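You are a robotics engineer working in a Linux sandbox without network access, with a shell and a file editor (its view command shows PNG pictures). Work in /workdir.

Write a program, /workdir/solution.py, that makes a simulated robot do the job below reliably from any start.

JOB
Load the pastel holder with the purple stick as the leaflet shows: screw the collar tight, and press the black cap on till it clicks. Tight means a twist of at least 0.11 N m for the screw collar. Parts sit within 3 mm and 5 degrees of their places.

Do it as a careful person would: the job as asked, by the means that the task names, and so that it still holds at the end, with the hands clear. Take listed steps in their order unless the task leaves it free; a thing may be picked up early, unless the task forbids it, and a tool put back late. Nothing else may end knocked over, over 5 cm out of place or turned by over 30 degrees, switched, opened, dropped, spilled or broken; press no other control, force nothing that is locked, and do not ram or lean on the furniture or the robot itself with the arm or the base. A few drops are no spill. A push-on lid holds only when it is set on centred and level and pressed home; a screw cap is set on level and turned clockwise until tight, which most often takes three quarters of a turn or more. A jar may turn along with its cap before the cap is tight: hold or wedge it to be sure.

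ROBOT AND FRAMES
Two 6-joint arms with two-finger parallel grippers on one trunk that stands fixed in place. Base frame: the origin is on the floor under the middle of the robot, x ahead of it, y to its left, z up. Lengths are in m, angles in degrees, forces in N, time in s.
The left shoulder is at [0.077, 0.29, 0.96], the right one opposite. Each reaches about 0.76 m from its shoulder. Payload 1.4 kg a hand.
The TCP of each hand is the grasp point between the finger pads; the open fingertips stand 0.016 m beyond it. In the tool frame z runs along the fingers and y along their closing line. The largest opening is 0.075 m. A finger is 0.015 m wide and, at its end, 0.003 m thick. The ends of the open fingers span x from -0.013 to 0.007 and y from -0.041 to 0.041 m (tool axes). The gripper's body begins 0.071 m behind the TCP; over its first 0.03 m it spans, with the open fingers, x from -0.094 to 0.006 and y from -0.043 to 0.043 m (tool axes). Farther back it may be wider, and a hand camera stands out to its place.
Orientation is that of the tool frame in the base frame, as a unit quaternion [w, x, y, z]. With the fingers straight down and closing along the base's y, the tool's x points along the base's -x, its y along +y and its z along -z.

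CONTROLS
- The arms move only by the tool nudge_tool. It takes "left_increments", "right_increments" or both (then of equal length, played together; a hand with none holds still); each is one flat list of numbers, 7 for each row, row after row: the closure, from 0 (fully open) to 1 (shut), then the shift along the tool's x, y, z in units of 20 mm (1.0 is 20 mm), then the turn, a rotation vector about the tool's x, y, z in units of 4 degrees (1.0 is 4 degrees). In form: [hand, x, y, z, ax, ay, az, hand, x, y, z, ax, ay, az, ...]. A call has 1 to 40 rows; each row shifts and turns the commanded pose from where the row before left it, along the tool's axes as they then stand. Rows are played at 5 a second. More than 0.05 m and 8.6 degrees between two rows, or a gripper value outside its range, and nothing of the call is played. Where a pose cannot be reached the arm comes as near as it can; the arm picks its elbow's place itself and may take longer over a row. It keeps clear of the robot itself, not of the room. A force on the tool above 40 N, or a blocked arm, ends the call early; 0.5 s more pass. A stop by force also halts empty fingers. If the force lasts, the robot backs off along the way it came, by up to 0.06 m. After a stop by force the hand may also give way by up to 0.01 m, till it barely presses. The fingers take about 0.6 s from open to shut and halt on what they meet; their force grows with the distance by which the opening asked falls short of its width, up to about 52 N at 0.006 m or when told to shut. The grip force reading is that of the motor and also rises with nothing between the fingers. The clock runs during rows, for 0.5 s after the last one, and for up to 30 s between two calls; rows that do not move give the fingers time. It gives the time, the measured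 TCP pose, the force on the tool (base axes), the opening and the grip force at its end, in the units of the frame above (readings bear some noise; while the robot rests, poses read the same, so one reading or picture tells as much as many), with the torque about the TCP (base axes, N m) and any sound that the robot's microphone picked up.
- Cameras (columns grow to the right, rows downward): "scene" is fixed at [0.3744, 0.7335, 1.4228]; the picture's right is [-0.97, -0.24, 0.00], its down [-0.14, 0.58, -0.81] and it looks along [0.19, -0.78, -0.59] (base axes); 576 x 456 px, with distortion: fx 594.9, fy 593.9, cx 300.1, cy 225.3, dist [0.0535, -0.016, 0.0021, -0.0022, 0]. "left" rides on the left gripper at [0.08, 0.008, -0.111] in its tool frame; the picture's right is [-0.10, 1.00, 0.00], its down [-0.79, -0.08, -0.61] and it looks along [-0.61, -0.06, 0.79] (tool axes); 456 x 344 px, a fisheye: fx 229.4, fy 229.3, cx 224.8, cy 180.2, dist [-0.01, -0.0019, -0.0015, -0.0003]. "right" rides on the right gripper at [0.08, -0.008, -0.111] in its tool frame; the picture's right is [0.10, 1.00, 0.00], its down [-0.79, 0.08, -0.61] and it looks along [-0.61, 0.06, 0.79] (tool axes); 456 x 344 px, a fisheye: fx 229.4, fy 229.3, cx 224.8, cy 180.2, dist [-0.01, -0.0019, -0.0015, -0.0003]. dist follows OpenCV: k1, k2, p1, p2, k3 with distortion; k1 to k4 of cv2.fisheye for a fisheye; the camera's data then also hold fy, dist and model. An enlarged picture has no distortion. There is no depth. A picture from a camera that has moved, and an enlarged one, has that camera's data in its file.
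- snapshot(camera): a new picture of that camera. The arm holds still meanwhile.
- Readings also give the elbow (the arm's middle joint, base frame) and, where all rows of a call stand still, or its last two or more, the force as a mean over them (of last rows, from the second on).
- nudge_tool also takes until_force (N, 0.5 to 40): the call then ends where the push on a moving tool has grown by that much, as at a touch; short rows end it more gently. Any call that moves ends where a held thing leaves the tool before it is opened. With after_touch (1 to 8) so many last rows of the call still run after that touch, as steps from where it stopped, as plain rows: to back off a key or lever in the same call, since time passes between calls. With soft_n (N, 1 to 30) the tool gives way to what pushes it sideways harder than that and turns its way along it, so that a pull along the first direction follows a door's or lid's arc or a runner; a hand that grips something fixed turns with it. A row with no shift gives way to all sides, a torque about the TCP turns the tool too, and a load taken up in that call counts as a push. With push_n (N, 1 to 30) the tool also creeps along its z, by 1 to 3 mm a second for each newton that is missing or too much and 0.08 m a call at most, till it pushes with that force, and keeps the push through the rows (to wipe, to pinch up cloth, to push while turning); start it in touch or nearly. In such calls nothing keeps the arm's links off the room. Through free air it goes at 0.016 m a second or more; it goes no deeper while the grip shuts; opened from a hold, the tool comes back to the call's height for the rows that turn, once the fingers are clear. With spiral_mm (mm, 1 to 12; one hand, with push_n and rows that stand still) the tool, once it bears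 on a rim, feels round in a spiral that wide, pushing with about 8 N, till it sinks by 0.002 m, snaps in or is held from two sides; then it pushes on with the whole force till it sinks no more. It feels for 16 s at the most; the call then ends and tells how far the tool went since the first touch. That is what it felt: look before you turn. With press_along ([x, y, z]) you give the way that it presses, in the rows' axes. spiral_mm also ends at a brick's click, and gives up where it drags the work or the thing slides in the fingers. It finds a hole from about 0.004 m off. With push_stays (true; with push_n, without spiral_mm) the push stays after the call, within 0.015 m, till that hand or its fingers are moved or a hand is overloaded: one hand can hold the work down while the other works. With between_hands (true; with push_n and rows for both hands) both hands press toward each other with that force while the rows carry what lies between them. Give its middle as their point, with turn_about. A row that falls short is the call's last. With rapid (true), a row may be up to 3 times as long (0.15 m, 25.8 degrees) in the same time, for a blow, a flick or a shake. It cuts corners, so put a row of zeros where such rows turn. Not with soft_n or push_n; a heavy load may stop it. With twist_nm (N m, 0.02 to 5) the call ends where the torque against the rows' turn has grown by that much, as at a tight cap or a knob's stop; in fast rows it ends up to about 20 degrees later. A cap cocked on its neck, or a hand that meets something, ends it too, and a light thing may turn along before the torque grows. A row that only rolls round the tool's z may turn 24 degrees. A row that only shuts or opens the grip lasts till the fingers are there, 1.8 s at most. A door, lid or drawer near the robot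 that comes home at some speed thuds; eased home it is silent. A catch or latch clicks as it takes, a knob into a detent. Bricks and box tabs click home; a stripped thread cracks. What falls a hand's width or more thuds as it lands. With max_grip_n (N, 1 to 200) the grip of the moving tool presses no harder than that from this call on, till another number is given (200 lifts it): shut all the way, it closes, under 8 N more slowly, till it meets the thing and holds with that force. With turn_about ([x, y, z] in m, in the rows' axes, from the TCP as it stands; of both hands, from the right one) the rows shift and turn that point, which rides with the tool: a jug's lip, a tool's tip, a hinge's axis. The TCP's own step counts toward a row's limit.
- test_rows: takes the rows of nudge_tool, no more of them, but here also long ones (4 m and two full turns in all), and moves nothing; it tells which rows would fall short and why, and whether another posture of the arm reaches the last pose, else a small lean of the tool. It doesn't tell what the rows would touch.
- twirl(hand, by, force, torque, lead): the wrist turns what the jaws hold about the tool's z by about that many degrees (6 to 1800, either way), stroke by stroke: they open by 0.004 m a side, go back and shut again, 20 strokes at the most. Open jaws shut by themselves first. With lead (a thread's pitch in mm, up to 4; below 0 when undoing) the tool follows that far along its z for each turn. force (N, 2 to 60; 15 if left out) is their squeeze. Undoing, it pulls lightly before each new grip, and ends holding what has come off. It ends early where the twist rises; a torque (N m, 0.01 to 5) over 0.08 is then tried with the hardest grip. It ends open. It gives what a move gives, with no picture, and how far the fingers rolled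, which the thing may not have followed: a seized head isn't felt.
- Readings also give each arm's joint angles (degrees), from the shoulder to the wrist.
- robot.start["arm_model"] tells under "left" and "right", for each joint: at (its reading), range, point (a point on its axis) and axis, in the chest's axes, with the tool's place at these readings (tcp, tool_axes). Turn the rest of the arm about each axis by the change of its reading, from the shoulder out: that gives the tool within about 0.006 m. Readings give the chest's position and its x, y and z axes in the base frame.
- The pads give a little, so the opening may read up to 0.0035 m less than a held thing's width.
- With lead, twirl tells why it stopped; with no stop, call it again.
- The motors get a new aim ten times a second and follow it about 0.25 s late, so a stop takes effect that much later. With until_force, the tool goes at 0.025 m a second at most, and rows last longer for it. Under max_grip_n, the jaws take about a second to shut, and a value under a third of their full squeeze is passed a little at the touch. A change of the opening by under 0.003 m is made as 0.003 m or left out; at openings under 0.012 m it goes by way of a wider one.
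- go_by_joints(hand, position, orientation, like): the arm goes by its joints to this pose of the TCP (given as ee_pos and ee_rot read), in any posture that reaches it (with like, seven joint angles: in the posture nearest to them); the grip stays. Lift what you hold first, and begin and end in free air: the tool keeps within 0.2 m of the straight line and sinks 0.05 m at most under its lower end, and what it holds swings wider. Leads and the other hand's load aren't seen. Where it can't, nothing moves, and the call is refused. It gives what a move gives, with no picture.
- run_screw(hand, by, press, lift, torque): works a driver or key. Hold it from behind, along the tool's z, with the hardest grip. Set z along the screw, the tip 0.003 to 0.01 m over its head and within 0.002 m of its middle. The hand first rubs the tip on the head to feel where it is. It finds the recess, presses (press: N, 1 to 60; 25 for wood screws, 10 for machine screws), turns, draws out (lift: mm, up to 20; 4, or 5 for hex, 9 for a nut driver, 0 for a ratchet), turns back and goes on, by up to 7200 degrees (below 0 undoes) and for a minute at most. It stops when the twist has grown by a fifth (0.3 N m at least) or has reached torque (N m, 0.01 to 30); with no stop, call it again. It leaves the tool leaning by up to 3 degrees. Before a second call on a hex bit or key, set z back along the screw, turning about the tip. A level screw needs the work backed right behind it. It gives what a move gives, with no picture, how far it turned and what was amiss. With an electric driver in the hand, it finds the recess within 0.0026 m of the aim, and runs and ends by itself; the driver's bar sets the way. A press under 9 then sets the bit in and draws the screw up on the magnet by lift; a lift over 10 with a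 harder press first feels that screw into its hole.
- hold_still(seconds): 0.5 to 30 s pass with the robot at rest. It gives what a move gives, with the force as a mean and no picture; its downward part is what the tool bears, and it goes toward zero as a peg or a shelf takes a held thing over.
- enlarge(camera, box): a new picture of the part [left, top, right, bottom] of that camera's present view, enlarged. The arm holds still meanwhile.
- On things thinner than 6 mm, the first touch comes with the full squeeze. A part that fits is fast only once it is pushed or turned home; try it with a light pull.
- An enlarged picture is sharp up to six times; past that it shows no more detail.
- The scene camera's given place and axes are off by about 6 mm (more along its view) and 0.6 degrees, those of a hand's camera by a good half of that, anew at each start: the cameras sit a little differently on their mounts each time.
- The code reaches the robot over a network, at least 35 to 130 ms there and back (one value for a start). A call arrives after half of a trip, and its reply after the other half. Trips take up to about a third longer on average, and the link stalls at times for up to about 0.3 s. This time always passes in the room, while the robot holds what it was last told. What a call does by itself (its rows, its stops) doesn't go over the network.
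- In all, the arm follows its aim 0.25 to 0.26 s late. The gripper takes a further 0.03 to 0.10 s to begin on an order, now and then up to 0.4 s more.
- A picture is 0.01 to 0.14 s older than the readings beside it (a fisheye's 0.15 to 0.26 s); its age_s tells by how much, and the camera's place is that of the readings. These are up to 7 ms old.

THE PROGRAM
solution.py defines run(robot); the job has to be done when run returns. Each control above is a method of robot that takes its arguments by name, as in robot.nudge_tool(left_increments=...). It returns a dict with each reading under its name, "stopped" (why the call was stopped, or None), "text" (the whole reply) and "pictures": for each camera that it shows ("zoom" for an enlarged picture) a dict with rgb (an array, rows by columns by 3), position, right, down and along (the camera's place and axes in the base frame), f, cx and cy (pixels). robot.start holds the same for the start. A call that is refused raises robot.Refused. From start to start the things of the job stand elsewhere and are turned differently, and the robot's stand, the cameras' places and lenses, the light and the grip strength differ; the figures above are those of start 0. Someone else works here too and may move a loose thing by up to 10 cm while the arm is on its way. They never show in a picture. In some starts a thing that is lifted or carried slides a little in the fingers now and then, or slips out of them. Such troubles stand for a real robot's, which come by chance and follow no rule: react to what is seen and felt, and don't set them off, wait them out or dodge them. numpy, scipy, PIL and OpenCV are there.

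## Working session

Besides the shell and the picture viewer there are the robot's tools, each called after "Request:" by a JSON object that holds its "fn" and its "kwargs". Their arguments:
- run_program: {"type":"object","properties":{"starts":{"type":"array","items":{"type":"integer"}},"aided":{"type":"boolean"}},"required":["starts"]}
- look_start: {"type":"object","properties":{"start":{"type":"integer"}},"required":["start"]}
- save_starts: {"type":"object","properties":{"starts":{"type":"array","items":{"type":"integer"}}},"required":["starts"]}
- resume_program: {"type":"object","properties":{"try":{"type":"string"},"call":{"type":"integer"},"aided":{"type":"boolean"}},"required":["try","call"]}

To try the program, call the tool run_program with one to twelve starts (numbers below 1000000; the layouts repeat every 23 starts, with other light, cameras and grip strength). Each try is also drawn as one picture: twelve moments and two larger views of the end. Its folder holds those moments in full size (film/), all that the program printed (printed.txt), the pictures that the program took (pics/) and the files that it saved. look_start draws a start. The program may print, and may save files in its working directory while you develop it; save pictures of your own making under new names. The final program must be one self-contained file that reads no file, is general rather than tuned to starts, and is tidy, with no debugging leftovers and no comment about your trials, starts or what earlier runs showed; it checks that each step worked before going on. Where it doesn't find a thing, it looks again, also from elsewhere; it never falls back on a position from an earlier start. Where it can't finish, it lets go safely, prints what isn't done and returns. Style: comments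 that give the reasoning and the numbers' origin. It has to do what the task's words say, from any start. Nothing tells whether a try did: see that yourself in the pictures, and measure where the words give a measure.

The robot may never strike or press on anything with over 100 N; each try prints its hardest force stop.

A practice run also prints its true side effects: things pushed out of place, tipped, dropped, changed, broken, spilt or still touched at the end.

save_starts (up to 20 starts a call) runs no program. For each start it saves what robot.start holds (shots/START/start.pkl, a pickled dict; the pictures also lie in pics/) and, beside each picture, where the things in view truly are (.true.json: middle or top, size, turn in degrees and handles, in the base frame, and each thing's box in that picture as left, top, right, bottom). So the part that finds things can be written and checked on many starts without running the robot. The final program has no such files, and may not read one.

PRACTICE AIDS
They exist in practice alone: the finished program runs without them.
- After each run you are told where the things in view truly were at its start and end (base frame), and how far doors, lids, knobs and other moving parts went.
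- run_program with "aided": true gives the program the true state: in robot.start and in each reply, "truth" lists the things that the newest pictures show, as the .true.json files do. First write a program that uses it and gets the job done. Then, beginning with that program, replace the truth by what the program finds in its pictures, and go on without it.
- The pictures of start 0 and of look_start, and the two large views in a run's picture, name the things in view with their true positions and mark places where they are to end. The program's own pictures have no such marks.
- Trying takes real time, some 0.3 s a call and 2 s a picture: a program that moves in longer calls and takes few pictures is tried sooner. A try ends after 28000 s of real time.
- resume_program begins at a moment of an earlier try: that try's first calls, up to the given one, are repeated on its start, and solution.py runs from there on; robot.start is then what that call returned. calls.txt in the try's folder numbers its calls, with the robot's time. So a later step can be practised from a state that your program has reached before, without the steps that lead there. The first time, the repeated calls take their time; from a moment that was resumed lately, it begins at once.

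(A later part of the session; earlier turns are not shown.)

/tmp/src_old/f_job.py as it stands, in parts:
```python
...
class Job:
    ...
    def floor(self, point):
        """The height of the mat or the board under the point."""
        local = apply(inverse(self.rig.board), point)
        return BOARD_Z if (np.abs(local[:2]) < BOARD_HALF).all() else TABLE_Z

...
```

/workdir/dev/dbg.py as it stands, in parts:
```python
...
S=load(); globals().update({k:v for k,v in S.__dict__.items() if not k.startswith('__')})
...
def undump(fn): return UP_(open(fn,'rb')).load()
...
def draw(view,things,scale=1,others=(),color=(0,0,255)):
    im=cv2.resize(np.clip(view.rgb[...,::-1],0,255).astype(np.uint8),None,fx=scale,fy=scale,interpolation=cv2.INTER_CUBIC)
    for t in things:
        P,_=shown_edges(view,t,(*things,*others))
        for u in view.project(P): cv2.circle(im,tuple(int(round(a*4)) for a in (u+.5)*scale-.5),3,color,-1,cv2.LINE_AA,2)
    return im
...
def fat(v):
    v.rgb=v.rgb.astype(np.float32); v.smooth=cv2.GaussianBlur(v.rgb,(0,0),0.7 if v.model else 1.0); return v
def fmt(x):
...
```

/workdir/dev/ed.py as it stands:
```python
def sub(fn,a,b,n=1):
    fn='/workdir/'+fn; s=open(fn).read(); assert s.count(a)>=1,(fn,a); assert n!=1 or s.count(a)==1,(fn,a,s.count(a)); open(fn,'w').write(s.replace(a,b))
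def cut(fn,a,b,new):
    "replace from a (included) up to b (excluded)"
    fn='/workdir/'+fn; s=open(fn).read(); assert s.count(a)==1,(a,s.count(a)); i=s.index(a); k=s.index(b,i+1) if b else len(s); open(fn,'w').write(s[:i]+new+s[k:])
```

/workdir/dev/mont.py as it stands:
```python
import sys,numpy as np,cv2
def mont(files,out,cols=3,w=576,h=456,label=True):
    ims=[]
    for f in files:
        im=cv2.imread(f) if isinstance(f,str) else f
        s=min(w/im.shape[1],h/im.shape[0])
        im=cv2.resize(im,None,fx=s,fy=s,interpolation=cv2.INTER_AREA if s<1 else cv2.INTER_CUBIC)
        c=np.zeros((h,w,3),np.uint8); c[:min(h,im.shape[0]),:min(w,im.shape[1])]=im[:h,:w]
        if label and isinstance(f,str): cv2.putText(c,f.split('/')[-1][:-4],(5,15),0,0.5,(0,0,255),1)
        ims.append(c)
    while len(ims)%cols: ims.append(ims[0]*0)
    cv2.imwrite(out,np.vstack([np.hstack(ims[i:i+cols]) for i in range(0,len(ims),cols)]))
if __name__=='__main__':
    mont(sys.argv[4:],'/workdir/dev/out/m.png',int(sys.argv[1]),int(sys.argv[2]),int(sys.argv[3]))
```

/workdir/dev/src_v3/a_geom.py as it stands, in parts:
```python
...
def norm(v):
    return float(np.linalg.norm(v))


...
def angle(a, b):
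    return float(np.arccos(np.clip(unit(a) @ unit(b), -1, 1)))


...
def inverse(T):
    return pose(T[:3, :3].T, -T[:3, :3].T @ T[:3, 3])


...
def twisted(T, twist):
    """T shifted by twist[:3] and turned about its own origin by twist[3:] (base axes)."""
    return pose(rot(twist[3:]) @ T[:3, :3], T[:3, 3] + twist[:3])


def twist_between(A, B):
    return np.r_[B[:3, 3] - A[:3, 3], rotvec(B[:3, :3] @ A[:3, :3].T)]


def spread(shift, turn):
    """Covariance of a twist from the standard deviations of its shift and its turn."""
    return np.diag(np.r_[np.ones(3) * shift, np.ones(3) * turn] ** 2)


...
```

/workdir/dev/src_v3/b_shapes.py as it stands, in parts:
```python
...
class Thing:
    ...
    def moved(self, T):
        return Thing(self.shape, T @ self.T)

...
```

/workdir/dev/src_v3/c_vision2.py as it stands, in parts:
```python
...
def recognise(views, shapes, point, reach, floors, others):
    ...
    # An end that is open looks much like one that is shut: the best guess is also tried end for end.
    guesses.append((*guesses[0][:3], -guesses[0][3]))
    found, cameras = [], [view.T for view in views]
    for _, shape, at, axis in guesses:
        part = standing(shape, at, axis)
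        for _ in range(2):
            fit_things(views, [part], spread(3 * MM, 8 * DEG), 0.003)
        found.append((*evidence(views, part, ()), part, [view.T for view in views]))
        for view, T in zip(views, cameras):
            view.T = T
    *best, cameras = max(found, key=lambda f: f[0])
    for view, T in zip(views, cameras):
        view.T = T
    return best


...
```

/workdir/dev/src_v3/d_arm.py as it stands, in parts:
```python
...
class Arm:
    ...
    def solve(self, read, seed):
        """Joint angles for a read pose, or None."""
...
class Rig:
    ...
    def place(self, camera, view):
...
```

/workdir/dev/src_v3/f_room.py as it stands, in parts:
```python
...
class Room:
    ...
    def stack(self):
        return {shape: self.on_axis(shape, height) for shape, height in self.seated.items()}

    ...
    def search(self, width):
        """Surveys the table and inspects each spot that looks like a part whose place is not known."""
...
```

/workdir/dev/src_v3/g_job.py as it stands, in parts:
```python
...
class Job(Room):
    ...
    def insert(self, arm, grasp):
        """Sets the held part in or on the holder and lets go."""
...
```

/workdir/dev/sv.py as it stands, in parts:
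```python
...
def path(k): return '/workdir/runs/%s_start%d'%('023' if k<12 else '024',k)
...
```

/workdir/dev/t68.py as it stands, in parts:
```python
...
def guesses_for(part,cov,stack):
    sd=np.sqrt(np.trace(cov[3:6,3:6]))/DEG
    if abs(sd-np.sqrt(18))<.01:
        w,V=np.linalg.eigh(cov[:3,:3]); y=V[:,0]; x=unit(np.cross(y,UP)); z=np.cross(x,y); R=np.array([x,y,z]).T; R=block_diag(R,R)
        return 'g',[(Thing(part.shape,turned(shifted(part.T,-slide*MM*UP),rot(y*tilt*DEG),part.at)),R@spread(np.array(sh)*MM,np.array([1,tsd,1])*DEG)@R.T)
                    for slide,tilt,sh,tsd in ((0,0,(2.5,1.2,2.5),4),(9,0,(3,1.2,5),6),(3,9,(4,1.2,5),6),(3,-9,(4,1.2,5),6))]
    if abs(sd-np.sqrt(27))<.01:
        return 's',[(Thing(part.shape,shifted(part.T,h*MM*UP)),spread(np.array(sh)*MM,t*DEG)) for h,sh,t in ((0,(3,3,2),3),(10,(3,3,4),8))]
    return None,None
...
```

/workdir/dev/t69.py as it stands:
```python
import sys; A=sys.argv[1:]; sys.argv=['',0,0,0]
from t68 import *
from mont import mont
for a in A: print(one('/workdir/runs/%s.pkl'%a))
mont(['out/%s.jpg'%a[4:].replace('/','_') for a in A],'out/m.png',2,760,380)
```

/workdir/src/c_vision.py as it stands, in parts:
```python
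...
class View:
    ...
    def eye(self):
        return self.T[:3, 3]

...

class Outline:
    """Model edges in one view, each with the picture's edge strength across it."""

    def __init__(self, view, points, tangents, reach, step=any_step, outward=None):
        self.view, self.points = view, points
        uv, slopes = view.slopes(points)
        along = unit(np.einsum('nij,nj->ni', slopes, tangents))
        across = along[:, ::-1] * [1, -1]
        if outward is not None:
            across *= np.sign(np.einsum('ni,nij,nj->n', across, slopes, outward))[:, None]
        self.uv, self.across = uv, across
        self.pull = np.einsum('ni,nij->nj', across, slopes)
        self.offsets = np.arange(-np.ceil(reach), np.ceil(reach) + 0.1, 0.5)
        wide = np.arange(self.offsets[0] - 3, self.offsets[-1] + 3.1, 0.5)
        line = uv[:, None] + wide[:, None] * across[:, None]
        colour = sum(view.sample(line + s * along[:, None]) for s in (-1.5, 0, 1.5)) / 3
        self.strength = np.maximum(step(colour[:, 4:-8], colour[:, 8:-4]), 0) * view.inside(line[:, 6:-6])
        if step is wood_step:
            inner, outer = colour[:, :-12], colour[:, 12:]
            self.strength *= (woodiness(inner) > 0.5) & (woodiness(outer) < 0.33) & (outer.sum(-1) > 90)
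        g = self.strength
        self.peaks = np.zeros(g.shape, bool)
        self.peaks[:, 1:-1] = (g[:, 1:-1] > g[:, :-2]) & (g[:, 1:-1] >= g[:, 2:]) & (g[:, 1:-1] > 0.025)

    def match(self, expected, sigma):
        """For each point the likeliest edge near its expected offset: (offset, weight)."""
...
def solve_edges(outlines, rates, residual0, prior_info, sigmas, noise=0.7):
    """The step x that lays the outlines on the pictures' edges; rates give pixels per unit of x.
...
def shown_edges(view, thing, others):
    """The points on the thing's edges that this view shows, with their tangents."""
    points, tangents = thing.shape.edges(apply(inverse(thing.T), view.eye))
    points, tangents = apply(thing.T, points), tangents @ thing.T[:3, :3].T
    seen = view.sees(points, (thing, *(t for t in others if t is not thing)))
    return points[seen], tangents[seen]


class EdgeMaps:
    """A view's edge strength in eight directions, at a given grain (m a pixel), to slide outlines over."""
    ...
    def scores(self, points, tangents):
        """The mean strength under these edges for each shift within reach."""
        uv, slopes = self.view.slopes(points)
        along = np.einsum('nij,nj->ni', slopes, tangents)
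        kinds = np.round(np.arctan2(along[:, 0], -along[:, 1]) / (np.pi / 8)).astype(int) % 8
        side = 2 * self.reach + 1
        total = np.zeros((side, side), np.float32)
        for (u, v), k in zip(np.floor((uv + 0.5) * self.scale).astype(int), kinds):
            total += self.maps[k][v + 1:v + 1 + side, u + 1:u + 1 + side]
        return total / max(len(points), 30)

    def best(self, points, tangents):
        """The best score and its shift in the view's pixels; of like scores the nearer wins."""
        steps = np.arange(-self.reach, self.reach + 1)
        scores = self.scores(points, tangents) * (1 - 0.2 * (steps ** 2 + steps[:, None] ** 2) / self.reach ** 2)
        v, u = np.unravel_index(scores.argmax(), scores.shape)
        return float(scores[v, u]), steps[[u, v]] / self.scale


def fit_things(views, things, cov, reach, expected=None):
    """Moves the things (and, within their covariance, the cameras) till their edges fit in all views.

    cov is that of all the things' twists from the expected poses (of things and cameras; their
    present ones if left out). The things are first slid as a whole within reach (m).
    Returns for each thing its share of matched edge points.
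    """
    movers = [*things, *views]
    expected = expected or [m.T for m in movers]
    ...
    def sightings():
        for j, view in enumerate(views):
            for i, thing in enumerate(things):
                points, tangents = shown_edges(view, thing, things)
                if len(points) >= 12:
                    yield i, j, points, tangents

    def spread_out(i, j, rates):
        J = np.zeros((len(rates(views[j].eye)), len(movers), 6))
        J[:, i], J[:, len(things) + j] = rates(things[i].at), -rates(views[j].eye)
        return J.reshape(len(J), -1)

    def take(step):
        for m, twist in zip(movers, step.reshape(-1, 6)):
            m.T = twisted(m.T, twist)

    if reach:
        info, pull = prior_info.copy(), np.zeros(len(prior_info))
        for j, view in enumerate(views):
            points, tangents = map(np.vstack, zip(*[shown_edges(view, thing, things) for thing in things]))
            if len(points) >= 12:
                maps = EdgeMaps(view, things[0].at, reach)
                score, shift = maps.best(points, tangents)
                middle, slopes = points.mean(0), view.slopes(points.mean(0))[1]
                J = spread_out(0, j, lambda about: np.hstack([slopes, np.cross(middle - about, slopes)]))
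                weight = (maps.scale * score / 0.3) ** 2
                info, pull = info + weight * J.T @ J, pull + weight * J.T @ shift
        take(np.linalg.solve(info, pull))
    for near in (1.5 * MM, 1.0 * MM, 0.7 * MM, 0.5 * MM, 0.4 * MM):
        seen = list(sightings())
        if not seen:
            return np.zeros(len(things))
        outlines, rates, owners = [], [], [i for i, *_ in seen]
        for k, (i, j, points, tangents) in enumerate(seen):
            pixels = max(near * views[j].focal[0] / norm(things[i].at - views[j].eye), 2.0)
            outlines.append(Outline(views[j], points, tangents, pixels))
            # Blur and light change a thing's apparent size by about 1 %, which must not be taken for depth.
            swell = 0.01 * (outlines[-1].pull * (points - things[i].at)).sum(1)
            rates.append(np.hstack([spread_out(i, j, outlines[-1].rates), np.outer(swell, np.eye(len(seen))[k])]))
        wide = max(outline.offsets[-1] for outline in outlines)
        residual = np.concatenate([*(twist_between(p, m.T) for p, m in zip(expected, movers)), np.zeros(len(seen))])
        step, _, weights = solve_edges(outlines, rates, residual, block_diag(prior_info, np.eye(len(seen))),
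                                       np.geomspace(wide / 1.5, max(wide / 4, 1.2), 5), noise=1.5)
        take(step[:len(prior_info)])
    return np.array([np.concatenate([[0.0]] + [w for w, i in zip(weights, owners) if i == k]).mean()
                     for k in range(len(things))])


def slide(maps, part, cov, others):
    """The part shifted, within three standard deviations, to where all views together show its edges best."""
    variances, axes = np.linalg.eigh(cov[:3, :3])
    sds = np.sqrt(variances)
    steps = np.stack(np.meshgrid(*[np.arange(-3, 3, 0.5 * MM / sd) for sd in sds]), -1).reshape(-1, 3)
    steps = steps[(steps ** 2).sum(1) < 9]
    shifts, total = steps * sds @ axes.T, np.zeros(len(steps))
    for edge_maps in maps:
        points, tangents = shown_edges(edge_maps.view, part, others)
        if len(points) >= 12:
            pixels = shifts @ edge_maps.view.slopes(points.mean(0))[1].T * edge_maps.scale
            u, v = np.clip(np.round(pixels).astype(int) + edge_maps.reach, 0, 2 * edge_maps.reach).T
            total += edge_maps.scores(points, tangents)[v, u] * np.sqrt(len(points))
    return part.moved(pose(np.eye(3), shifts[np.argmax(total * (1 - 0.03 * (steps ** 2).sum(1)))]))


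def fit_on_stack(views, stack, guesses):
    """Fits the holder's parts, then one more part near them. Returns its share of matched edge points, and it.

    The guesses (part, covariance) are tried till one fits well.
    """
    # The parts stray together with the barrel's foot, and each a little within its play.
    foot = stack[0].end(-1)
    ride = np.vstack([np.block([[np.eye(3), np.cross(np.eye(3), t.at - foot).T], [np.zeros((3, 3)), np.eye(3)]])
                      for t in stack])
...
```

View /workdir/dev/out/m.png

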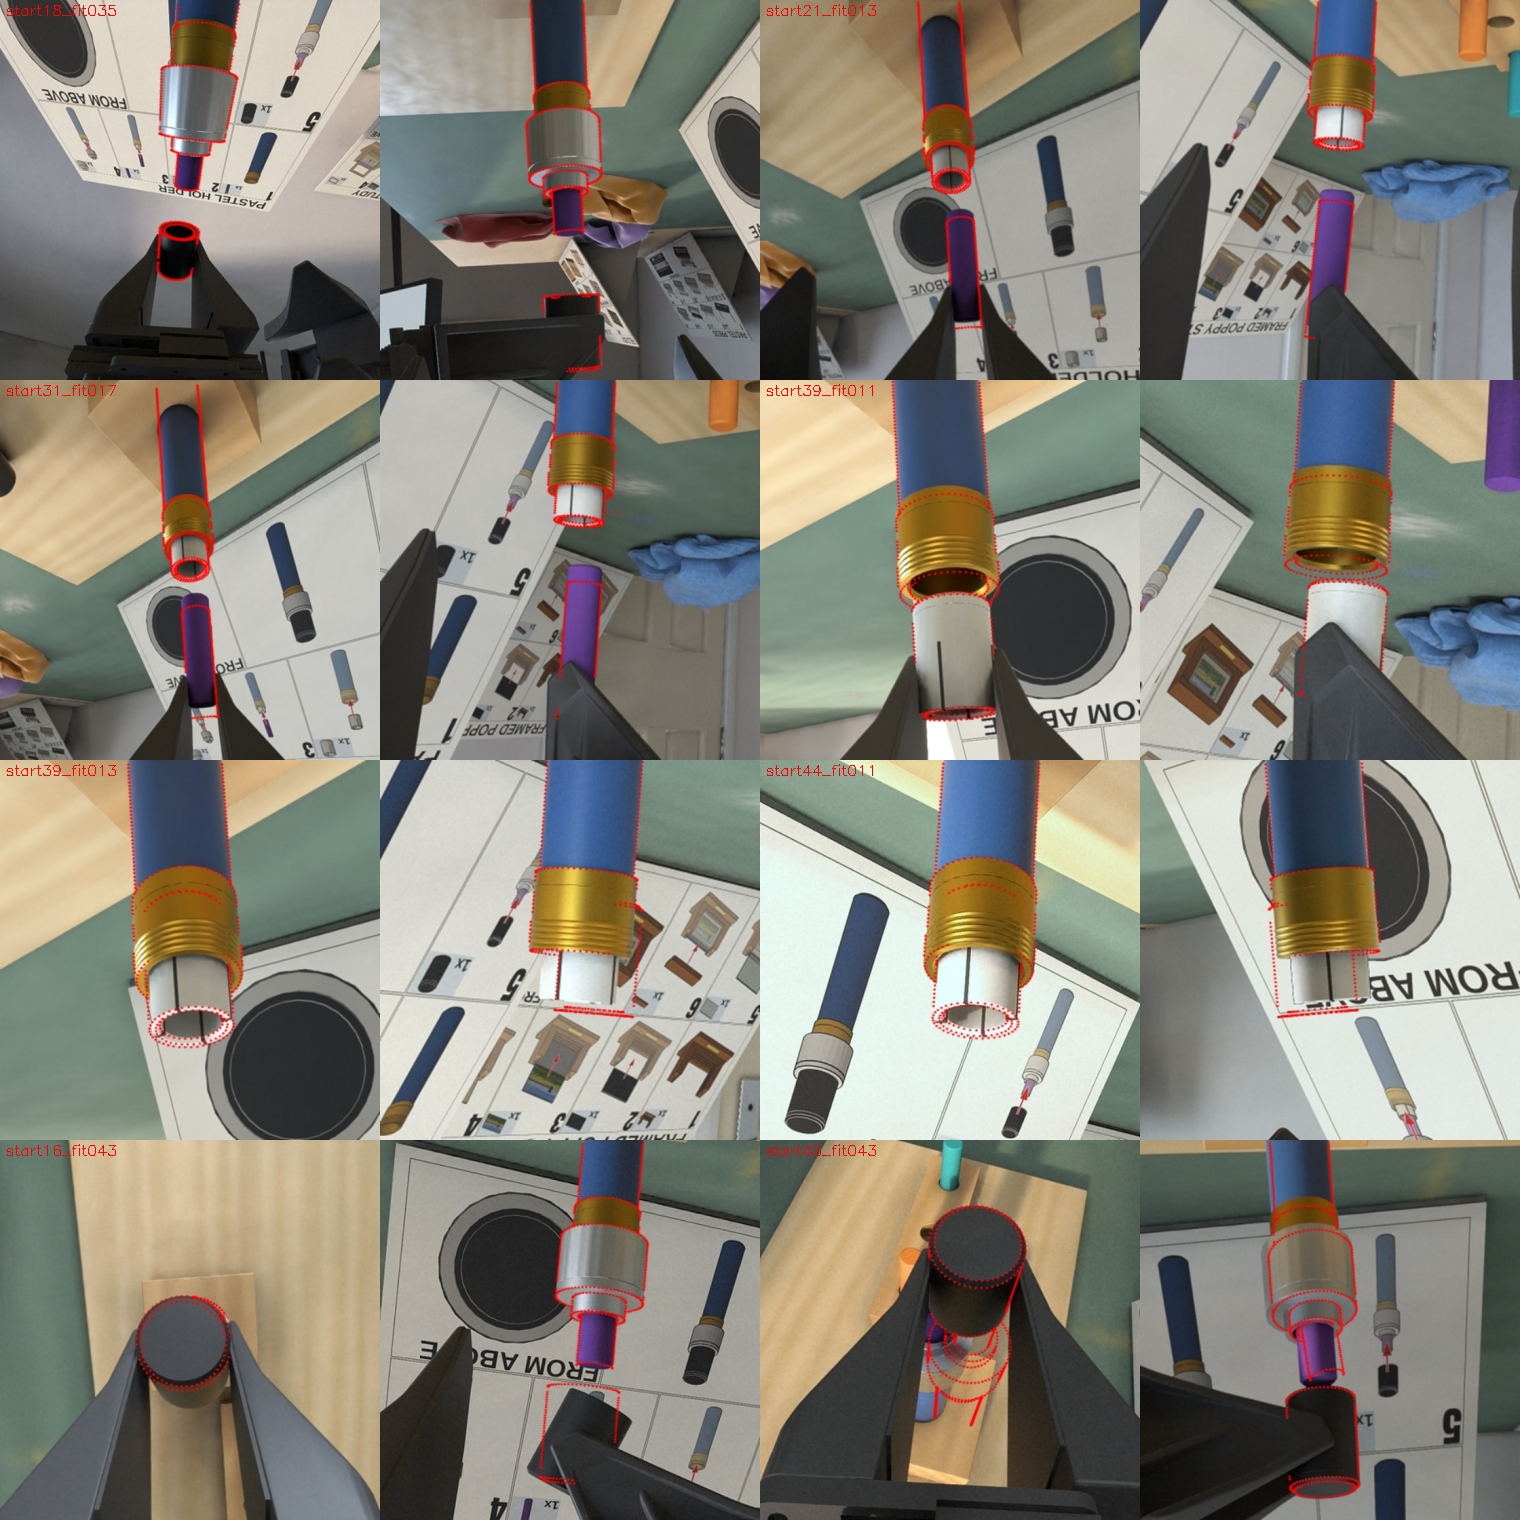

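```bash
cd /workdir/dev; cat > t70.py <<'EOF'
import glob,re,sys,numpy as np
rows=[]
for f in sorted(glob.glob('/workdir/runs/%s_*/log.txt'%sys.argv[1])):
    L=open(f).read().split('\n'); cur=None; n=0
    for l in L:
        m=re.match(r'\s+#(\d+) ',l)
        if m: n=int(m.group(1))
        m=re.match(r'> take (\w+) (\w+)',l)
        if m: part=m.group(2)
        m=re.match(r'> insert (\w+) T\[(.*?)\] z\[(.*?)\] x\[(.*?)\] #(\d+)',l)
        if m:
            z=np.array(m.group(3).split(),float); x=np.array(m.group(4).split(),float)
            cur=[f[14:-8],part,m.group(1),round(np.degrees(np.arctan2(-x[2],-z[2]))),round(np.degrees(np.arctan2(z[1],z[0]))),int(m.group(5)),0,0]
        if cur and l.startswith('> gauge'): cur[6]+=1
        if cur and l.startswith('  < sink'): cur[7]+=1
        if cur and (l.startswith('< insert') or l.startswith('PRINT')):
            cur[5]=n-cur[5]; rows.append(cur+[l[:60] if l[0]=='P' else '']); cur=None
import collections
by=collections.defaultdict(list)
for r in rows: by[r[3]].append(r[5])
for k in sorted(by): print('lean',k,len(by[k]),'calls',sorted(by[k])[-12:],'median',np.median(by[k]))
for r in rows:
    if r[5]>42 or r[8] or not 15<=r[3]<=60: print(r)
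EOF
python t70.py '03[03]'
```

```text
lean -67 5 calls [1, 2, 38, 42, 127] median 38.0
lean -52 2 calls [4, 28] median 16.0
lean 15 2 calls [36, 40] median 38.0
lean 30 6 calls [35, 35, 36, 39, 47, 48] median 37.5
lean 38 37 calls [29, 31, 31, 31, 33, 34, 36, 36, 38, 42, 43, 58] median 25.0
lean 45 13 calls [22, 23, 25, 28, 28, 29, 31, 33, 36, 39, 40, 43] median 29.0
lean 60 4 calls [29, 34, 42, 43] median 38.0
lean 75 2 calls [21, 46] median 33.5
lean 82 2 calls [1, 45] median 23.0
lean 90 5 calls [32, 34, 38, 38, 48] median 38.0
lean 98 1 calls [161] median 161.0
['030_start12', 'collar', 'left', 30, -30, 47, 5, 2, '']
['030_start16', 'cap', 'left', -52, -90, 28, 5, 2, 'PRINT the cap is not seen as it should be in the fingers']
['030_start18', 'collar', 'right', 38, 30, 43, 5, 2, '']
['030_start18', 'cap', 'right', 90, -10, 38, 4, 2, '']
['030_start21', 'collar', 'right', 45, 30, 43, 5, 2, '']
['030_start21', 'cap', 'left', 98, 10, 161, 20, 14, 'PRINT the cap does not go on']
['030_start21', 'cap', 'left', 60, -30, 43, 5, 2, '']
['030_start4', 'collar', 'right', 82, 50, 45, 4, 2, '']
['030_start5', 'cap', 'right', 90, -10, 34, 4, 2, '']
['030_start6', 'collar', 'right', 38, 20, 58, 5, 2, '']
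['030_start6', 'cap', 'right', -67, -50, 2, 0, 0, 'PRINT no second view of the holder can be had']
['030_start8', 'collet', 'right', -52, -30, 4, 0, 0, 'PRINT a move was refused: it found no way there; nothing mov']
['030_start9', 'collet', 'right', 75, 40, 21, 3, 1, '']
['030_start9', 'cap', 'right', 90, 0, 38, 5, 2, '']
['033_start24', 'collet', 'right', 38, 40, 17, 3, 0, 'PRINT the collet is not seen as it should be in the fingers']
['033_start27', 'collar', 'right', 82, 50, 1, 0, 0, 'PRINT the right arm was stopped: stopped in row 6 (right han']
['033_start27', 'collar', 'right', 75, 40, 46, 5, 2, '']
['033_start27', 'cap', 'right', 90, 80, 32, 4, 2, '']
['033_start29', 'cap', 'right', -67, 90, 38, 4, 2, '']
['033_start31', 'cap', 'right', 90, 60, 48, 5, 2, '']
['033_start33', 'cap', 'right', -67, 100, 42, 4, 2, '']
['033_start39', 'cap', 'left', -67, -100, 1, 0, 0, 'PRINT the left arm was stopped: stopped in row 6 (left hand)']
['033_start45', 'stick', 'left', 30, -30, 48, 4, 1, '']
['033_start45', 'cap', 'right', -67, 100, 127, 12, 5, 'PRINT the right arm was stopped: row 25 (row 25: the arm can']
```

```bash
cd /workdir/dev; cat > t71.py <<'EOF'
from dbg import *
from mont import mont
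ims=[]
for a in sys.argv[1:]:
    views,things,cov,reach,others,truth=undump('/workdir/runs/%s.pkl'%a); views=[fat(v) for v in views]
    for v in views:
        b=things[1]; P,T=shown_edges(v,b,things); m=EdgeMaps(v,b.at,0.01); s=m.scores(P,T)
        print(a,len(P),m.best(P,T),m.scale,m.reach)
        u=int(np.unravel_index(s.argmax(),s.shape)[1]); print(np.round(s[:,max(u-2,0):u+3].max(1)*100).astype(int))
        ims.append(draw(v,things))
mont(ims,'out/m.png',2,600,600)
EOF
python t71.py 033_start39/fit011
```

```text
033_start39/fit011 196 (0.3187658223351078, array([-1.5,  4.4])) 0.6844350164679132 26
[ 8  8  9  9  9 12 15 15 14 14 14 13 12 12 12 13 13 13 14 15 15 14 13 13 15 17 21 25 29 32 31 29 25 23 21 18 16 15 14 15 16 17 18 17 17 16 16 16 15 16 17 19 20]
033_start39/fit011 185 (0.36566994762420657, array([1.8, 0. ])) 0.560495620007192 25
[ 8  7  7  7  9 11 11 11 12 13 14 14 14 15 14 13 11  9  9  9 11 12 16 24 33 37 32 22 15 12 12 12 12 14 16 17 18 18 17 15 14 13 12 12 13 14 15 16 15 14 13]
```

```bash
cd /workdir/dev; cat > t71.py <<'EOF'
import sys; A=sys.argv[1:]; sys.argv=['',0]
from t68 import *
from mont import mont
ims=[]
f0=S.fit_things
def g(views,things,cov,reach,expected=None):
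    r=f0(views,things,cov,reach,expected); print(r*100,fmt(things),[twist_between(v.T0,v.T)*1e3 for v in views][1:])
    ims.extend(draw(v,things) for v in views); return r
S.fit_things=g
for a in A:
    views,things,cov,reach,others,truth=undump('/workdir/runs/%s.pkl'%a); views=[fat(v) for v in views]
    for v in views: v.T0=v.T
    print(fmt(things)); ims.extend(draw(v,things) for v in views)
    kind,G=guesses_for(things[0],cov,things[1:]); fit_on_stack(views,things[1:],G)
mont(ims[::2]+ims[1::2],'out/m.png',len(ims)//2,500,500)
EOF
python t71.py 033_start39/fit011
```

```text
(collet[483.1 100.5 875.7][  1.5  -0.6 100. ], barrel[485.8  98.5 801.2][ -0.3   0.2 100. ])
[59.9] (barrel[486.6  97.7 801.9][ -1.1   0.1 100. ]) [array([-0.5, -2.3,  0.1, -2.4, -2.2, -1.7])]
[64.8 47.5] (collet[483.1 100.  875.5][  1.   -0.3 100. ], barrel[486.2  97.9 804.2][ -0.9   0.2 100. ]) [array([-1.1, -3. ,  1.5, -1. , -1.5, -1.3])]
```

View /workdir/dev/out/m.png

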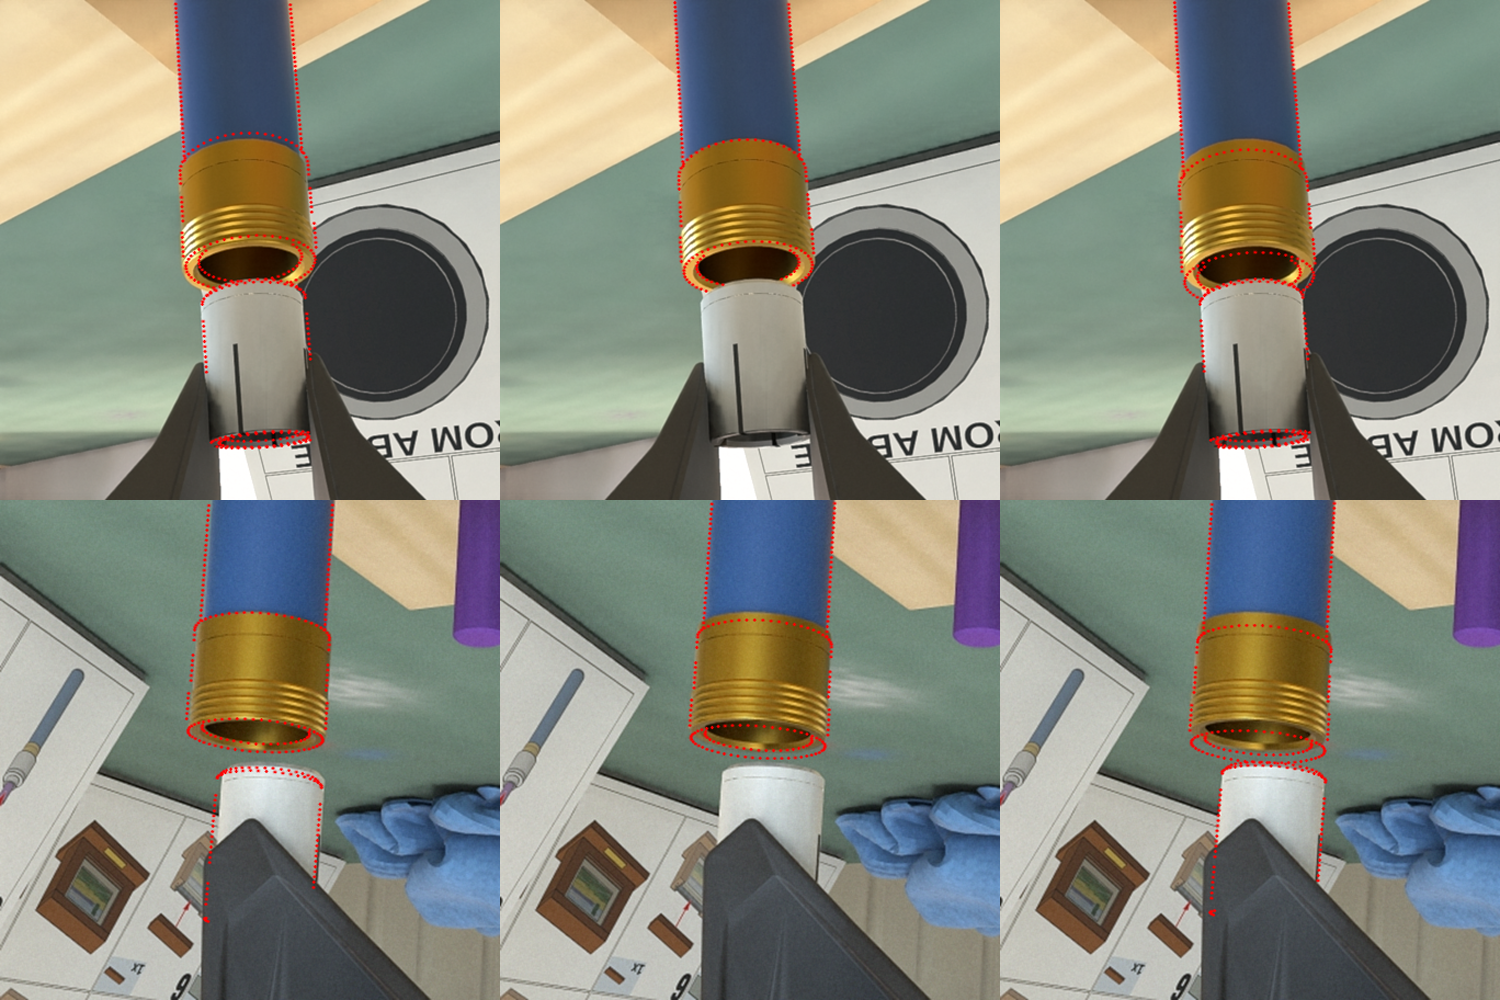

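```bash
cd /workdir; grep -l "rec\*" dev/t*.py; cat > /tmp/e2.py <<'EOF'
import sys; sys.path.insert(0,'/workdir/dev')
from ed import *
cut('src/c_vision.py','    def take(step):','def slide(maps','''    def take(step):
        for m, twist in zip(movers, step.reshape(-1, 6)):
            m.T = twisted(m.T, twist)

    def refine(near):
        seen = list(sightings())
        outlines, rates, owners = [], [], [i for i, *_ in seen]
        for k, (i, j, points, tangents) in enumerate(seen):
            pixels = max(near * views[j].focal[0] / norm(things[i].at - views[j].eye), 2.0)
            outlines.append(Outline(views[j], points, tangents, pixels))
            # Blur and light change a thing's apparent size by about 1 %, which must not be taken for depth.
            swell = 0.01 * (outlines[-1].pull * (points - things[i].at)).sum(1)
            rates.append(np.hstack([spread_out(i, j, outlines[-1].rates), np.outer(swell, np.eye(len(seen))[k])]))
        wide = max((outline.offsets[-1] for outline in outlines), default=2.0)
        residual = np.concatenate([*(twist_between(p, m.T) for p, m in zip(expected, movers)), np.zeros(len(seen))])
        step, _, weights = solve_edges(outlines, rates, residual, block_diag(prior_info, np.eye(len(seen))),
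                                       np.geomspace(wide / 1.5, max(wide / 4, 1.2), 5), noise=1.5)
        take(step[:len(prior_info)])
        return np.array([np.concatenate([[0.0]] + [w for w, i in zip(weights, owners) if i == k]).mean()
                         for k in range(len(things))])

    if reach:
        info, pull = prior_info.copy(), np.zeros(len(prior_info))
        for j, view in enumerate(views):
            points, tangents = map(np.vstack, zip(*[shown_edges(view, thing, things) for thing in things]))
            if len(points) >= 12:
                maps = EdgeMaps(view, things[0].at, reach)
                score, shift = maps.best(points, tangents)
                middle, slopes = points.mean(0), view.slopes(points.mean(0))[1]
                J = spread_out(0, j, lambda about: np.hstack([slopes, np.cross(middle - about, slopes)]))
                weight = (maps.scale * score / 0.3) ** 2
                info, pull = info + weight * J.T @ J, pull + weight * J.T @ shift
        take(np.linalg.solve(info, pull))
    # A wide search finds a thing that is tilted, but can draw a rim to a stronger edge beside it.
    start, fits = [m.T for m in movers], []
    for nears in ((0.7, 0.5, 0.4), (1.5, 1.0, 0.7, 0.5, 0.4)):
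        place(movers, start)
        for near in nears:
            shares = refine(near * MM)
        fits.append((shares, [m.T for m in movers]))
    shares, poses = max(fits, key=lambda fit: fit[0].sum())
    place(movers, poses)
    return shares


''')
sub('src/c_vision.py','def fit_things(views','''def place(movers, poses):
    for mover, T in zip(movers, poses):
        mover.T = T


def fit_things(views''')
cut('src/c_vision.py','def fit_on_stack(',None,'''def fit_on_stack(views, stack, guesses, riding):
    """Fits the holder's parts, then one more part near them. Returns its share of matched edge points, and it.

    The guesses (part, covariance) are tried till one fits well; if riding, they move along with the barrel.
    """
    # The parts stray together with the barrel's foot, and each a little within its play.
    foot = stack[0].end(-1)
    ride = np.vstack([np.block([[np.eye(3), np.cross(np.eye(3), t.at - foot).T], [np.zeros((3, 3)), np.eye(3)]])
                      for t in stack])
    play = [spread(0.3 * MM, (1.5 if t.shape is STICK else 0.5) * DEG) for t in stack]
    stack_cov = ride @ spread(3 * MM, 1.0 * DEG) @ ride.T + block_diag(*play)
    movers = [*stack, *views]
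    expected = [m.T for m in movers]
    for view in views:
        view.screens.append(guesses[0][0])
    fit_things(views, stack, stack_cov, 0.01)
    for view in views:
        view.screens.pop()
    maps = [EdgeMaps(view, guesses[0][0].at, 0.018) for view in views]
    start, best = [m.T for m in movers], (-1, None, None)
    for guess, cov in guesses:
        place(movers, start)
        if riding:
            guess = guess.moved(start[0] @ inverse(expected[0]))
        part = slide(maps, guess, cov, stack)
        share = fit_things(views, [part, *stack], block_diag(cov, stack_cov), 0, [guess.T, *expected])[0]
        if share > best[0] + 0.06:  # the likelier guess comes first, and wins a close match
            best = share, part, [m.T for m in movers]
        if share > 0.58:
            break
    place(movers, best[2])
    return best[:2]
''')
sub('src/c_vision.py','''        for (u, v), k in zip(np.floor((uv + 0.5) * self.scale).astype(int), kinds):
            total += self.maps[k][v + 1:v + 1 + side, u + 1:u + 1 + side]
        return total / max(len(points), 30)''','''        weights = (np.bincount(kinds)[kinds] + 5.0) ** -0.5  # so that long walls do not outvote a short end
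        for (u, v), k, weight in zip(np.floor((uv + 0.5) * self.scale).astype(int), kinds, weights / weights.mean()):
            total += weight * self.maps[k][v + 1:v + 1 + side, u + 1:u + 1 + side]
        return total / max(len(points), 30)''')
sub('src/c_vision.py','(1 - 0.03 * (steps','(1 - 0.015 * (steps')
sub('src/c_vision2.py','''        for view, T in zip(views, cameras):
            view.T = T
    *best''','''        place(views, cameras)
    *best''')
sub('src/c_vision2.py','''    for view, T in zip(views, cameras):
        view.T = T
    return best''','''    place(views, cameras)
    return best''')
sub('dev/t68.py','fit_on_stack(views,things[1:],G)',"fit_on_stack(views,things[1:],G,kind=='s')")
sub('dev/t68.py','((0,(3,3,2),3),(10,(3,3,4),8))','((0,(.4,.4,1),1),(9,(2,2,3),8))')
EOF
python /tmp/e2.py; cd dev; python t68.py '03[03]'
```

```text
dev/t64.py
393 good 378 shares of good [44.3 55.8 63.5 70.7] cpu 0.5635815571221372
030_start16/fit043 g cap 0.43 [-2.3 -2.2  1.7] tilt 3 true 23 
030_start16/fit048 g cap 0.53 [-3.4 -2.5 -1.2] tilt 7 true 22 
030_start16/fit053 g cap 0.37 [ -0.4  -3.6 -21.4] tilt 1 true 15 
030_start16/fit058 g cap 0.41 [ -1.8   3.5 -20.8] tilt 2 true 14 
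030_start16/fit063 s cap 0.11 [118.4  21.4 120.1] tilt 1 true 0 
030_start18/fit035 g cap 0.75 [-0.4  2.6  0.4] tilt 1 true 1 
030_start18/fit036 g cap 0.73 [-0.2  2.3  1. ] tilt 0 true 1 
030_start18/fit038 g cap 0.68 [ 0.1  2.4 -0.3] tilt 1 true 1 
030_start4/fit032 g collar 0.52 [-0.4  0.  -0.1] tilt 2 true 2 ok
030_start6/fit007 g collet 0.49 [ 0.7  0.6 -0.2] tilt 1 true 1 ok
030_start6/fit030 s cap 0.11 [118.2 178.2 126.2] tilt 1 true 90 
033_start24/fit007 g collet 0.50 [-0.4  0.7  0.4] tilt 1 true 1 ok
033_start24/fit012 g collet 0.44 [-0.2  0.3 -0.1] tilt 1 true 1 ok
033_start24/fit017 g collet 0.36 [ 2.7  3.9 -2.5] tilt 1 true 2 
033_start27/fit030 s collar 0.13 [ 54.6 172.9 100.7] tilt 1 true 180 
033_start31/fit017 g stick 0.75 [-0.5 -0.4  9. ] tilt 1 true 1 
033_start33/fit026 s collar 0.50 [-0.4  0.1 -1.1] tilt 1 true 0 ok
033_start37/fit010 s collet 0.51 [-0.9 -0.5 -0.6] tilt 1 true 0 ok
033_start39/fit039 s cap 0.13 [ 93.9 137.7 123.9] tilt 2 true 90 
033_start45/fit038 g cap 0.46 [ 5.3  0.9 19.4] tilt 1 true 2 
033_start45/fit047 s cap 0.26 [554.9 313.7 882.7] tilt 2 true 90 
```

```bash
cd /workdir/dev; cat > t72.py <<'EOF'
import glob,re,sys,numpy as np
from dbg import *
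for f in sorted(glob.glob('/workdir/runs/%s_*/log.txt'%sys.argv[1])):
    L=open(f).read().split('\n'); first=None
    for i,l in enumerate(L):
        if l.startswith('> gauge'): fits=[]; first=True
        m=re.match(r'  FIT (\d+) \[\s*([\d.]+)',l)
        if m and first: fits.append((float(m.group(2)),int(m.group(1)),L[i+1]))
        if l.startswith('< gauge True'):
            first=None
            views,things,cov,reach,others,truth=undump(f[:-7]+'fit%03d.pkl'%fits[0][1])
            b=max(fits); m=re.search(r'\[(.*?)\]\[(.*?)\]',b[2]); at=np.array(m.group(1).split(),float); ax=np.array(m.group(2).split(),float)
            d=at-things[0].at*1e3; a=angle(ax,things[0].axis)/DEG
            if norm(d)>4 or a>5: print(f[14:-8],b[1],things[0].shape.name,d,'turn %.0f'%a,b[0])
EOF
python t72.py '03[03]'; sed -n 1,40p t64.py
```

```text
030_start16 42 cap [-0.3 -5.  -5.4] turn 24 48.4
030_start16 50 cap [  1.3   1.7 -13.5] turn 10 42.4
030_start21 13 purple stick [ 1.8 -1.9 -4.1] turn 1 89.9
030_start21 33 cap [6.1 0.4 7.4] turn 5 48.6
030_start8 8 collet [ 1.3  0.4 -7.6] turn 1 59.3
033_start31 17 purple stick [-0.8 -0.4 -6.3] turn 0 79.6
033_start33 7 collet [-1.2 -0.3 -5.1] turn 1 61.9
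033_start33 31 cap [-1.9  6.2 -0.9] turn 0 79.5
033_start36 24 collar [  0.6  -0.1 -16.7] turn 2 59.9
from dbg import *
from mont import mont
data=[]
for f in sorted(glob.glob('/workdir/runs/030_*/rec*.pkl')):
    views,shapes,point,reach,floors,others,truth=undump(f)
    if list(shapes)!=[CAP]: continue
    tag=f.split('/')[-2]
    if sum(d[0]==tag for d in data)>=3: continue
    data.append((tag,[fat(v) for v in views],point,floors,others,truth['holder cap']))
for f in sorted(glob.glob('/workdir/runs/02[34]_*/survey.pkl')):
    board,L=undump(f)
    vs=[(v,t) for tag,k,v,t in L if k is CAP]
    if not vs: continue
    t=vs[0][1]; t=t['holder cap'] if isinstance(t,dict) else [x for x in t if x['name']=='holder cap'][0]
    for v,_ in vs: v.screens=[s for s in v.screens if isinstance(s,Thing)]
    data.append((f.split('/')[-2],[fat(v) for v,_ in vs],np.array(t['centre']),[.74,.748],[],t))
out=[]
for tag,views,point,floors,others,t in data:
    s,sh,part=recognise(views,[CAP],point,.028,floors,others)
    tr=true_thing(t,CAP); right=np.sign(tr.axis@part.axis)
    print(tag,'%.0f %.2f'%(s,sh),'dot %.2f'%(tr.axis@part.axis),'vote*right %.1f'%(upright_vote(views,part)*right),flush=True)
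    out.append((tag,[slim(v) for v in views],part,right))
dump(out,'out/caps.pkl')
```

```bash
cd /workdir; cat > /tmp/e3.py <<'EOF'
import sys; sys.path.insert(0,'/workdir/dev')
from ed import *
sub('src/c_vision.py','class Outline:','''def directions(along):
    """Which of eight directions each edge point has, and weights that keep long walls from outvoting a short end."""
    kinds = np.round(np.arctan2(along[:, 0], -along[:, 1]) / (np.pi / 8)).astype(int) % 8
    weights = (np.bincount(kinds)[kinds] + 5.0) ** -0.5
    return kinds, weights / weights.mean()


class Outline:''')
sub('src/c_vision.py','        self.uv, self.across = uv, across\n','        self.balance = directions(along)[1]\n')
cut('src/c_vision.py',"        along = np.einsum('nij,nj->ni', slopes, tangents)\n        kinds","        return total / max",'''        kinds, weights = directions(np.einsum('nij,nj->ni', slopes, tangents))
        side = 2 * self.reach + 1
        total = np.zeros((side, side), np.float32)
        for (u, v), k, weight in zip(np.floor((uv + 0.5) * self.scale).astype(int), kinds, weights):
            total += weight * self.maps[k][v + 1:v + 1 + side, u + 1:u + 1 + side]
''')
sub('src/c_vision.py','''        return np.array([np.concatenate([[0.0]] + [w for w, i in zip(weights, owners) if i == k]).mean()''','''        weights = [w * outline.balance for w, outline in zip(weights, outlines)]
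        return np.array([np.concatenate([[0.0]] + [w for w, i in zip(weights, owners) if i == k]).mean()''')
sub('dev/t68.py','((0,0,(2.5,1.2,2.5),4),(9,0,(3,1.2,5),6),(3,9,(4,1.2,5),6),(3,-9,(4,1.2,5),6))','((1,0,(2.5,1.2,3.5),4),(13,0,(2.5,1.2,4),4),(3,10,(4,1.2,5),6),(3,-10,(4,1.2,5),6))')
EOF
python /tmp/e3.py; grep -n "\.uv\|\.across" src/*.py; cd dev; python t68.py '03[03]'; python t69.py 033_start24/fit017 033_start31/fit017
```

```text
393 good 376 shares of good [44.  55.  62.8 68.7] cpu 0.5998169080508904
030_start16/fit043 g cap 0.44 [-3.  -1.9  2.5] tilt 1 true 23 
030_start16/fit048 g cap 0.42 [ -1.9  -5.4 -11.9] tilt 0 true 22 
030_start16/fit053 g cap 0.36 [ -0.4  -3.8 -19.8] tilt 1 true 15 
030_start16/fit058 g cap 0.36 [ -1.6   3.5 -20.8] tilt 2 true 14 
030_start16/fit063 s cap 0.12 [118.4  21.4 120.1] tilt 1 true 0 
030_start18/fit035 g cap 0.75 [-0.4  2.6  0.5] tilt 1 true 1 
030_start18/fit036 g cap 0.76 [-0.2  2.3  1. ] tilt 0 true 1 
030_start18/fit038 g cap 0.74 [ 0.1  2.4 -0.3] tilt 1 true 1 
030_start4/fit032 g collar 0.52 [-0.4  0.  -0.1] tilt 2 true 2 ok
030_start4/fit037 s collar 0.51 [-0.5  0.4 -1. ] tilt 1 true 0 ok
030_start6/fit007 g collet 0.48 [ 0.7  0.5 -0.2] tilt 1 true 1 ok
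030_start6/fit030 s cap 0.10 [118.2 178.2 126.2] tilt 1 true 90 
030_start8/fit011 g collet 0.65 [ 0.9 -0.4 -5.4] tilt 2 true 2 
033_start23/fit011 s collet 0.52 [ 0.7 -0.3 -1.1] tilt 0 true 0 ok
033_start24/fit007 g collet 0.49 [-0.3  0.7  0.4] tilt 1 true 1 ok
033_start24/fit012 g collet 0.44 [-0.2  0.3 -0.1] tilt 1 true 1 ok
033_start24/fit017 g collet 0.37 [ 2.8  4.1 -2.5] tilt 1 true 2 
033_start26/fit007 g collet 0.47 [ 0.9  2.  -1.3] tilt 1 true 1 
033_start27/fit030 s collar 0.14 [ 54.6 172.9 100.7] tilt 1 true 180 
033_start33/fit010 s collet 0.50 [-0.  -0.2 -0.6] tilt 1 true 0 ok
033_start33/fit026 s collar 0.51 [-0.4  0.1 -1.1] tilt 1 true 0 ok
033_start37/fit010 s collet 0.48 [-0.9 -0.5 -0.6] tilt 1 true 0 ok
033_start39/fit011 g collet 0.47 [ 0.4 -0.2 -2.1] tilt 5 true 0 
033_start39/fit039 s cap 0.13 [ 94.1 137.8 123.4] tilt 2 true 90 
033_start45/fit038 g cap 0.45 [ 5.6  1.  17.6] tilt 1 true 2 
033_start45/fit043 g cap 0.49 [1.1 0.1 0.7] tilt 3 true 2 ok
033_start45/fit047 s cap 0.26 [555.1 313.5 882.6] tilt 2 true 90 
('033_start24/fit017', 'g collet', np.float64(0.3665570622681126), array([ 2.8,  4.1, -2.5]), 1.4502683673770922, 2, 0.7748642000000001)
('033_start31/fit017', 'g stick', np.float64(0.8613539976329678), array([-0.8, -0.2,  0.3]), 0.6048830561146257, 1, 0.5374722599999999)
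```

View /workdir/dev/out/m.png

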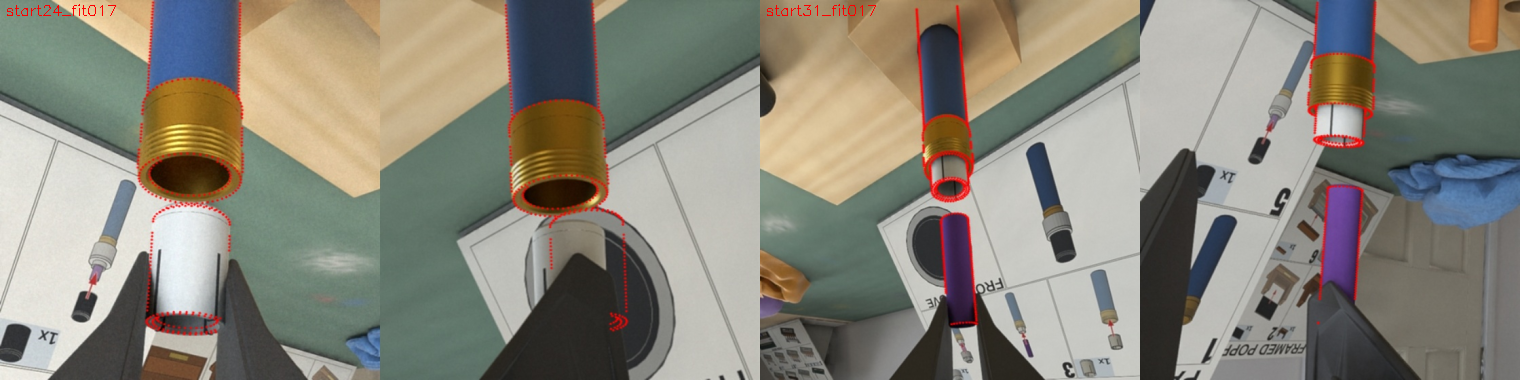

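```bash
cd /workdir/dev; python t69.py 030_start8/fit011 033_start39/fit011 033_start26/fit007 030_start18/fit036
```

```text
('030_start8/fit011', 'g collet', np.float64(0.6536407574573365), array([ 0.9, -0.4, -5.4]), 2.2904081359441015, 2, 0.3635728600000001)
('033_start39/fit011', 'g collet', np.float64(0.4654952458602823), array([ 0.4, -0.2, -2.1]), 5.399004078379171, 0, 0.7184606200000001)
('033_start26/fit007', 'g collet', np.float64(0.4668163886548389), array([ 0.9,  2. , -1.3]), 0.6331931627039076, 1, 0.7278416889999999)
('030_start18/fit036', 'g cap', np.float64(0.7611330174030514), array([-0.2,  2.3,  1. ]), 0.49478739185297105, 1, 0.83034871)
```

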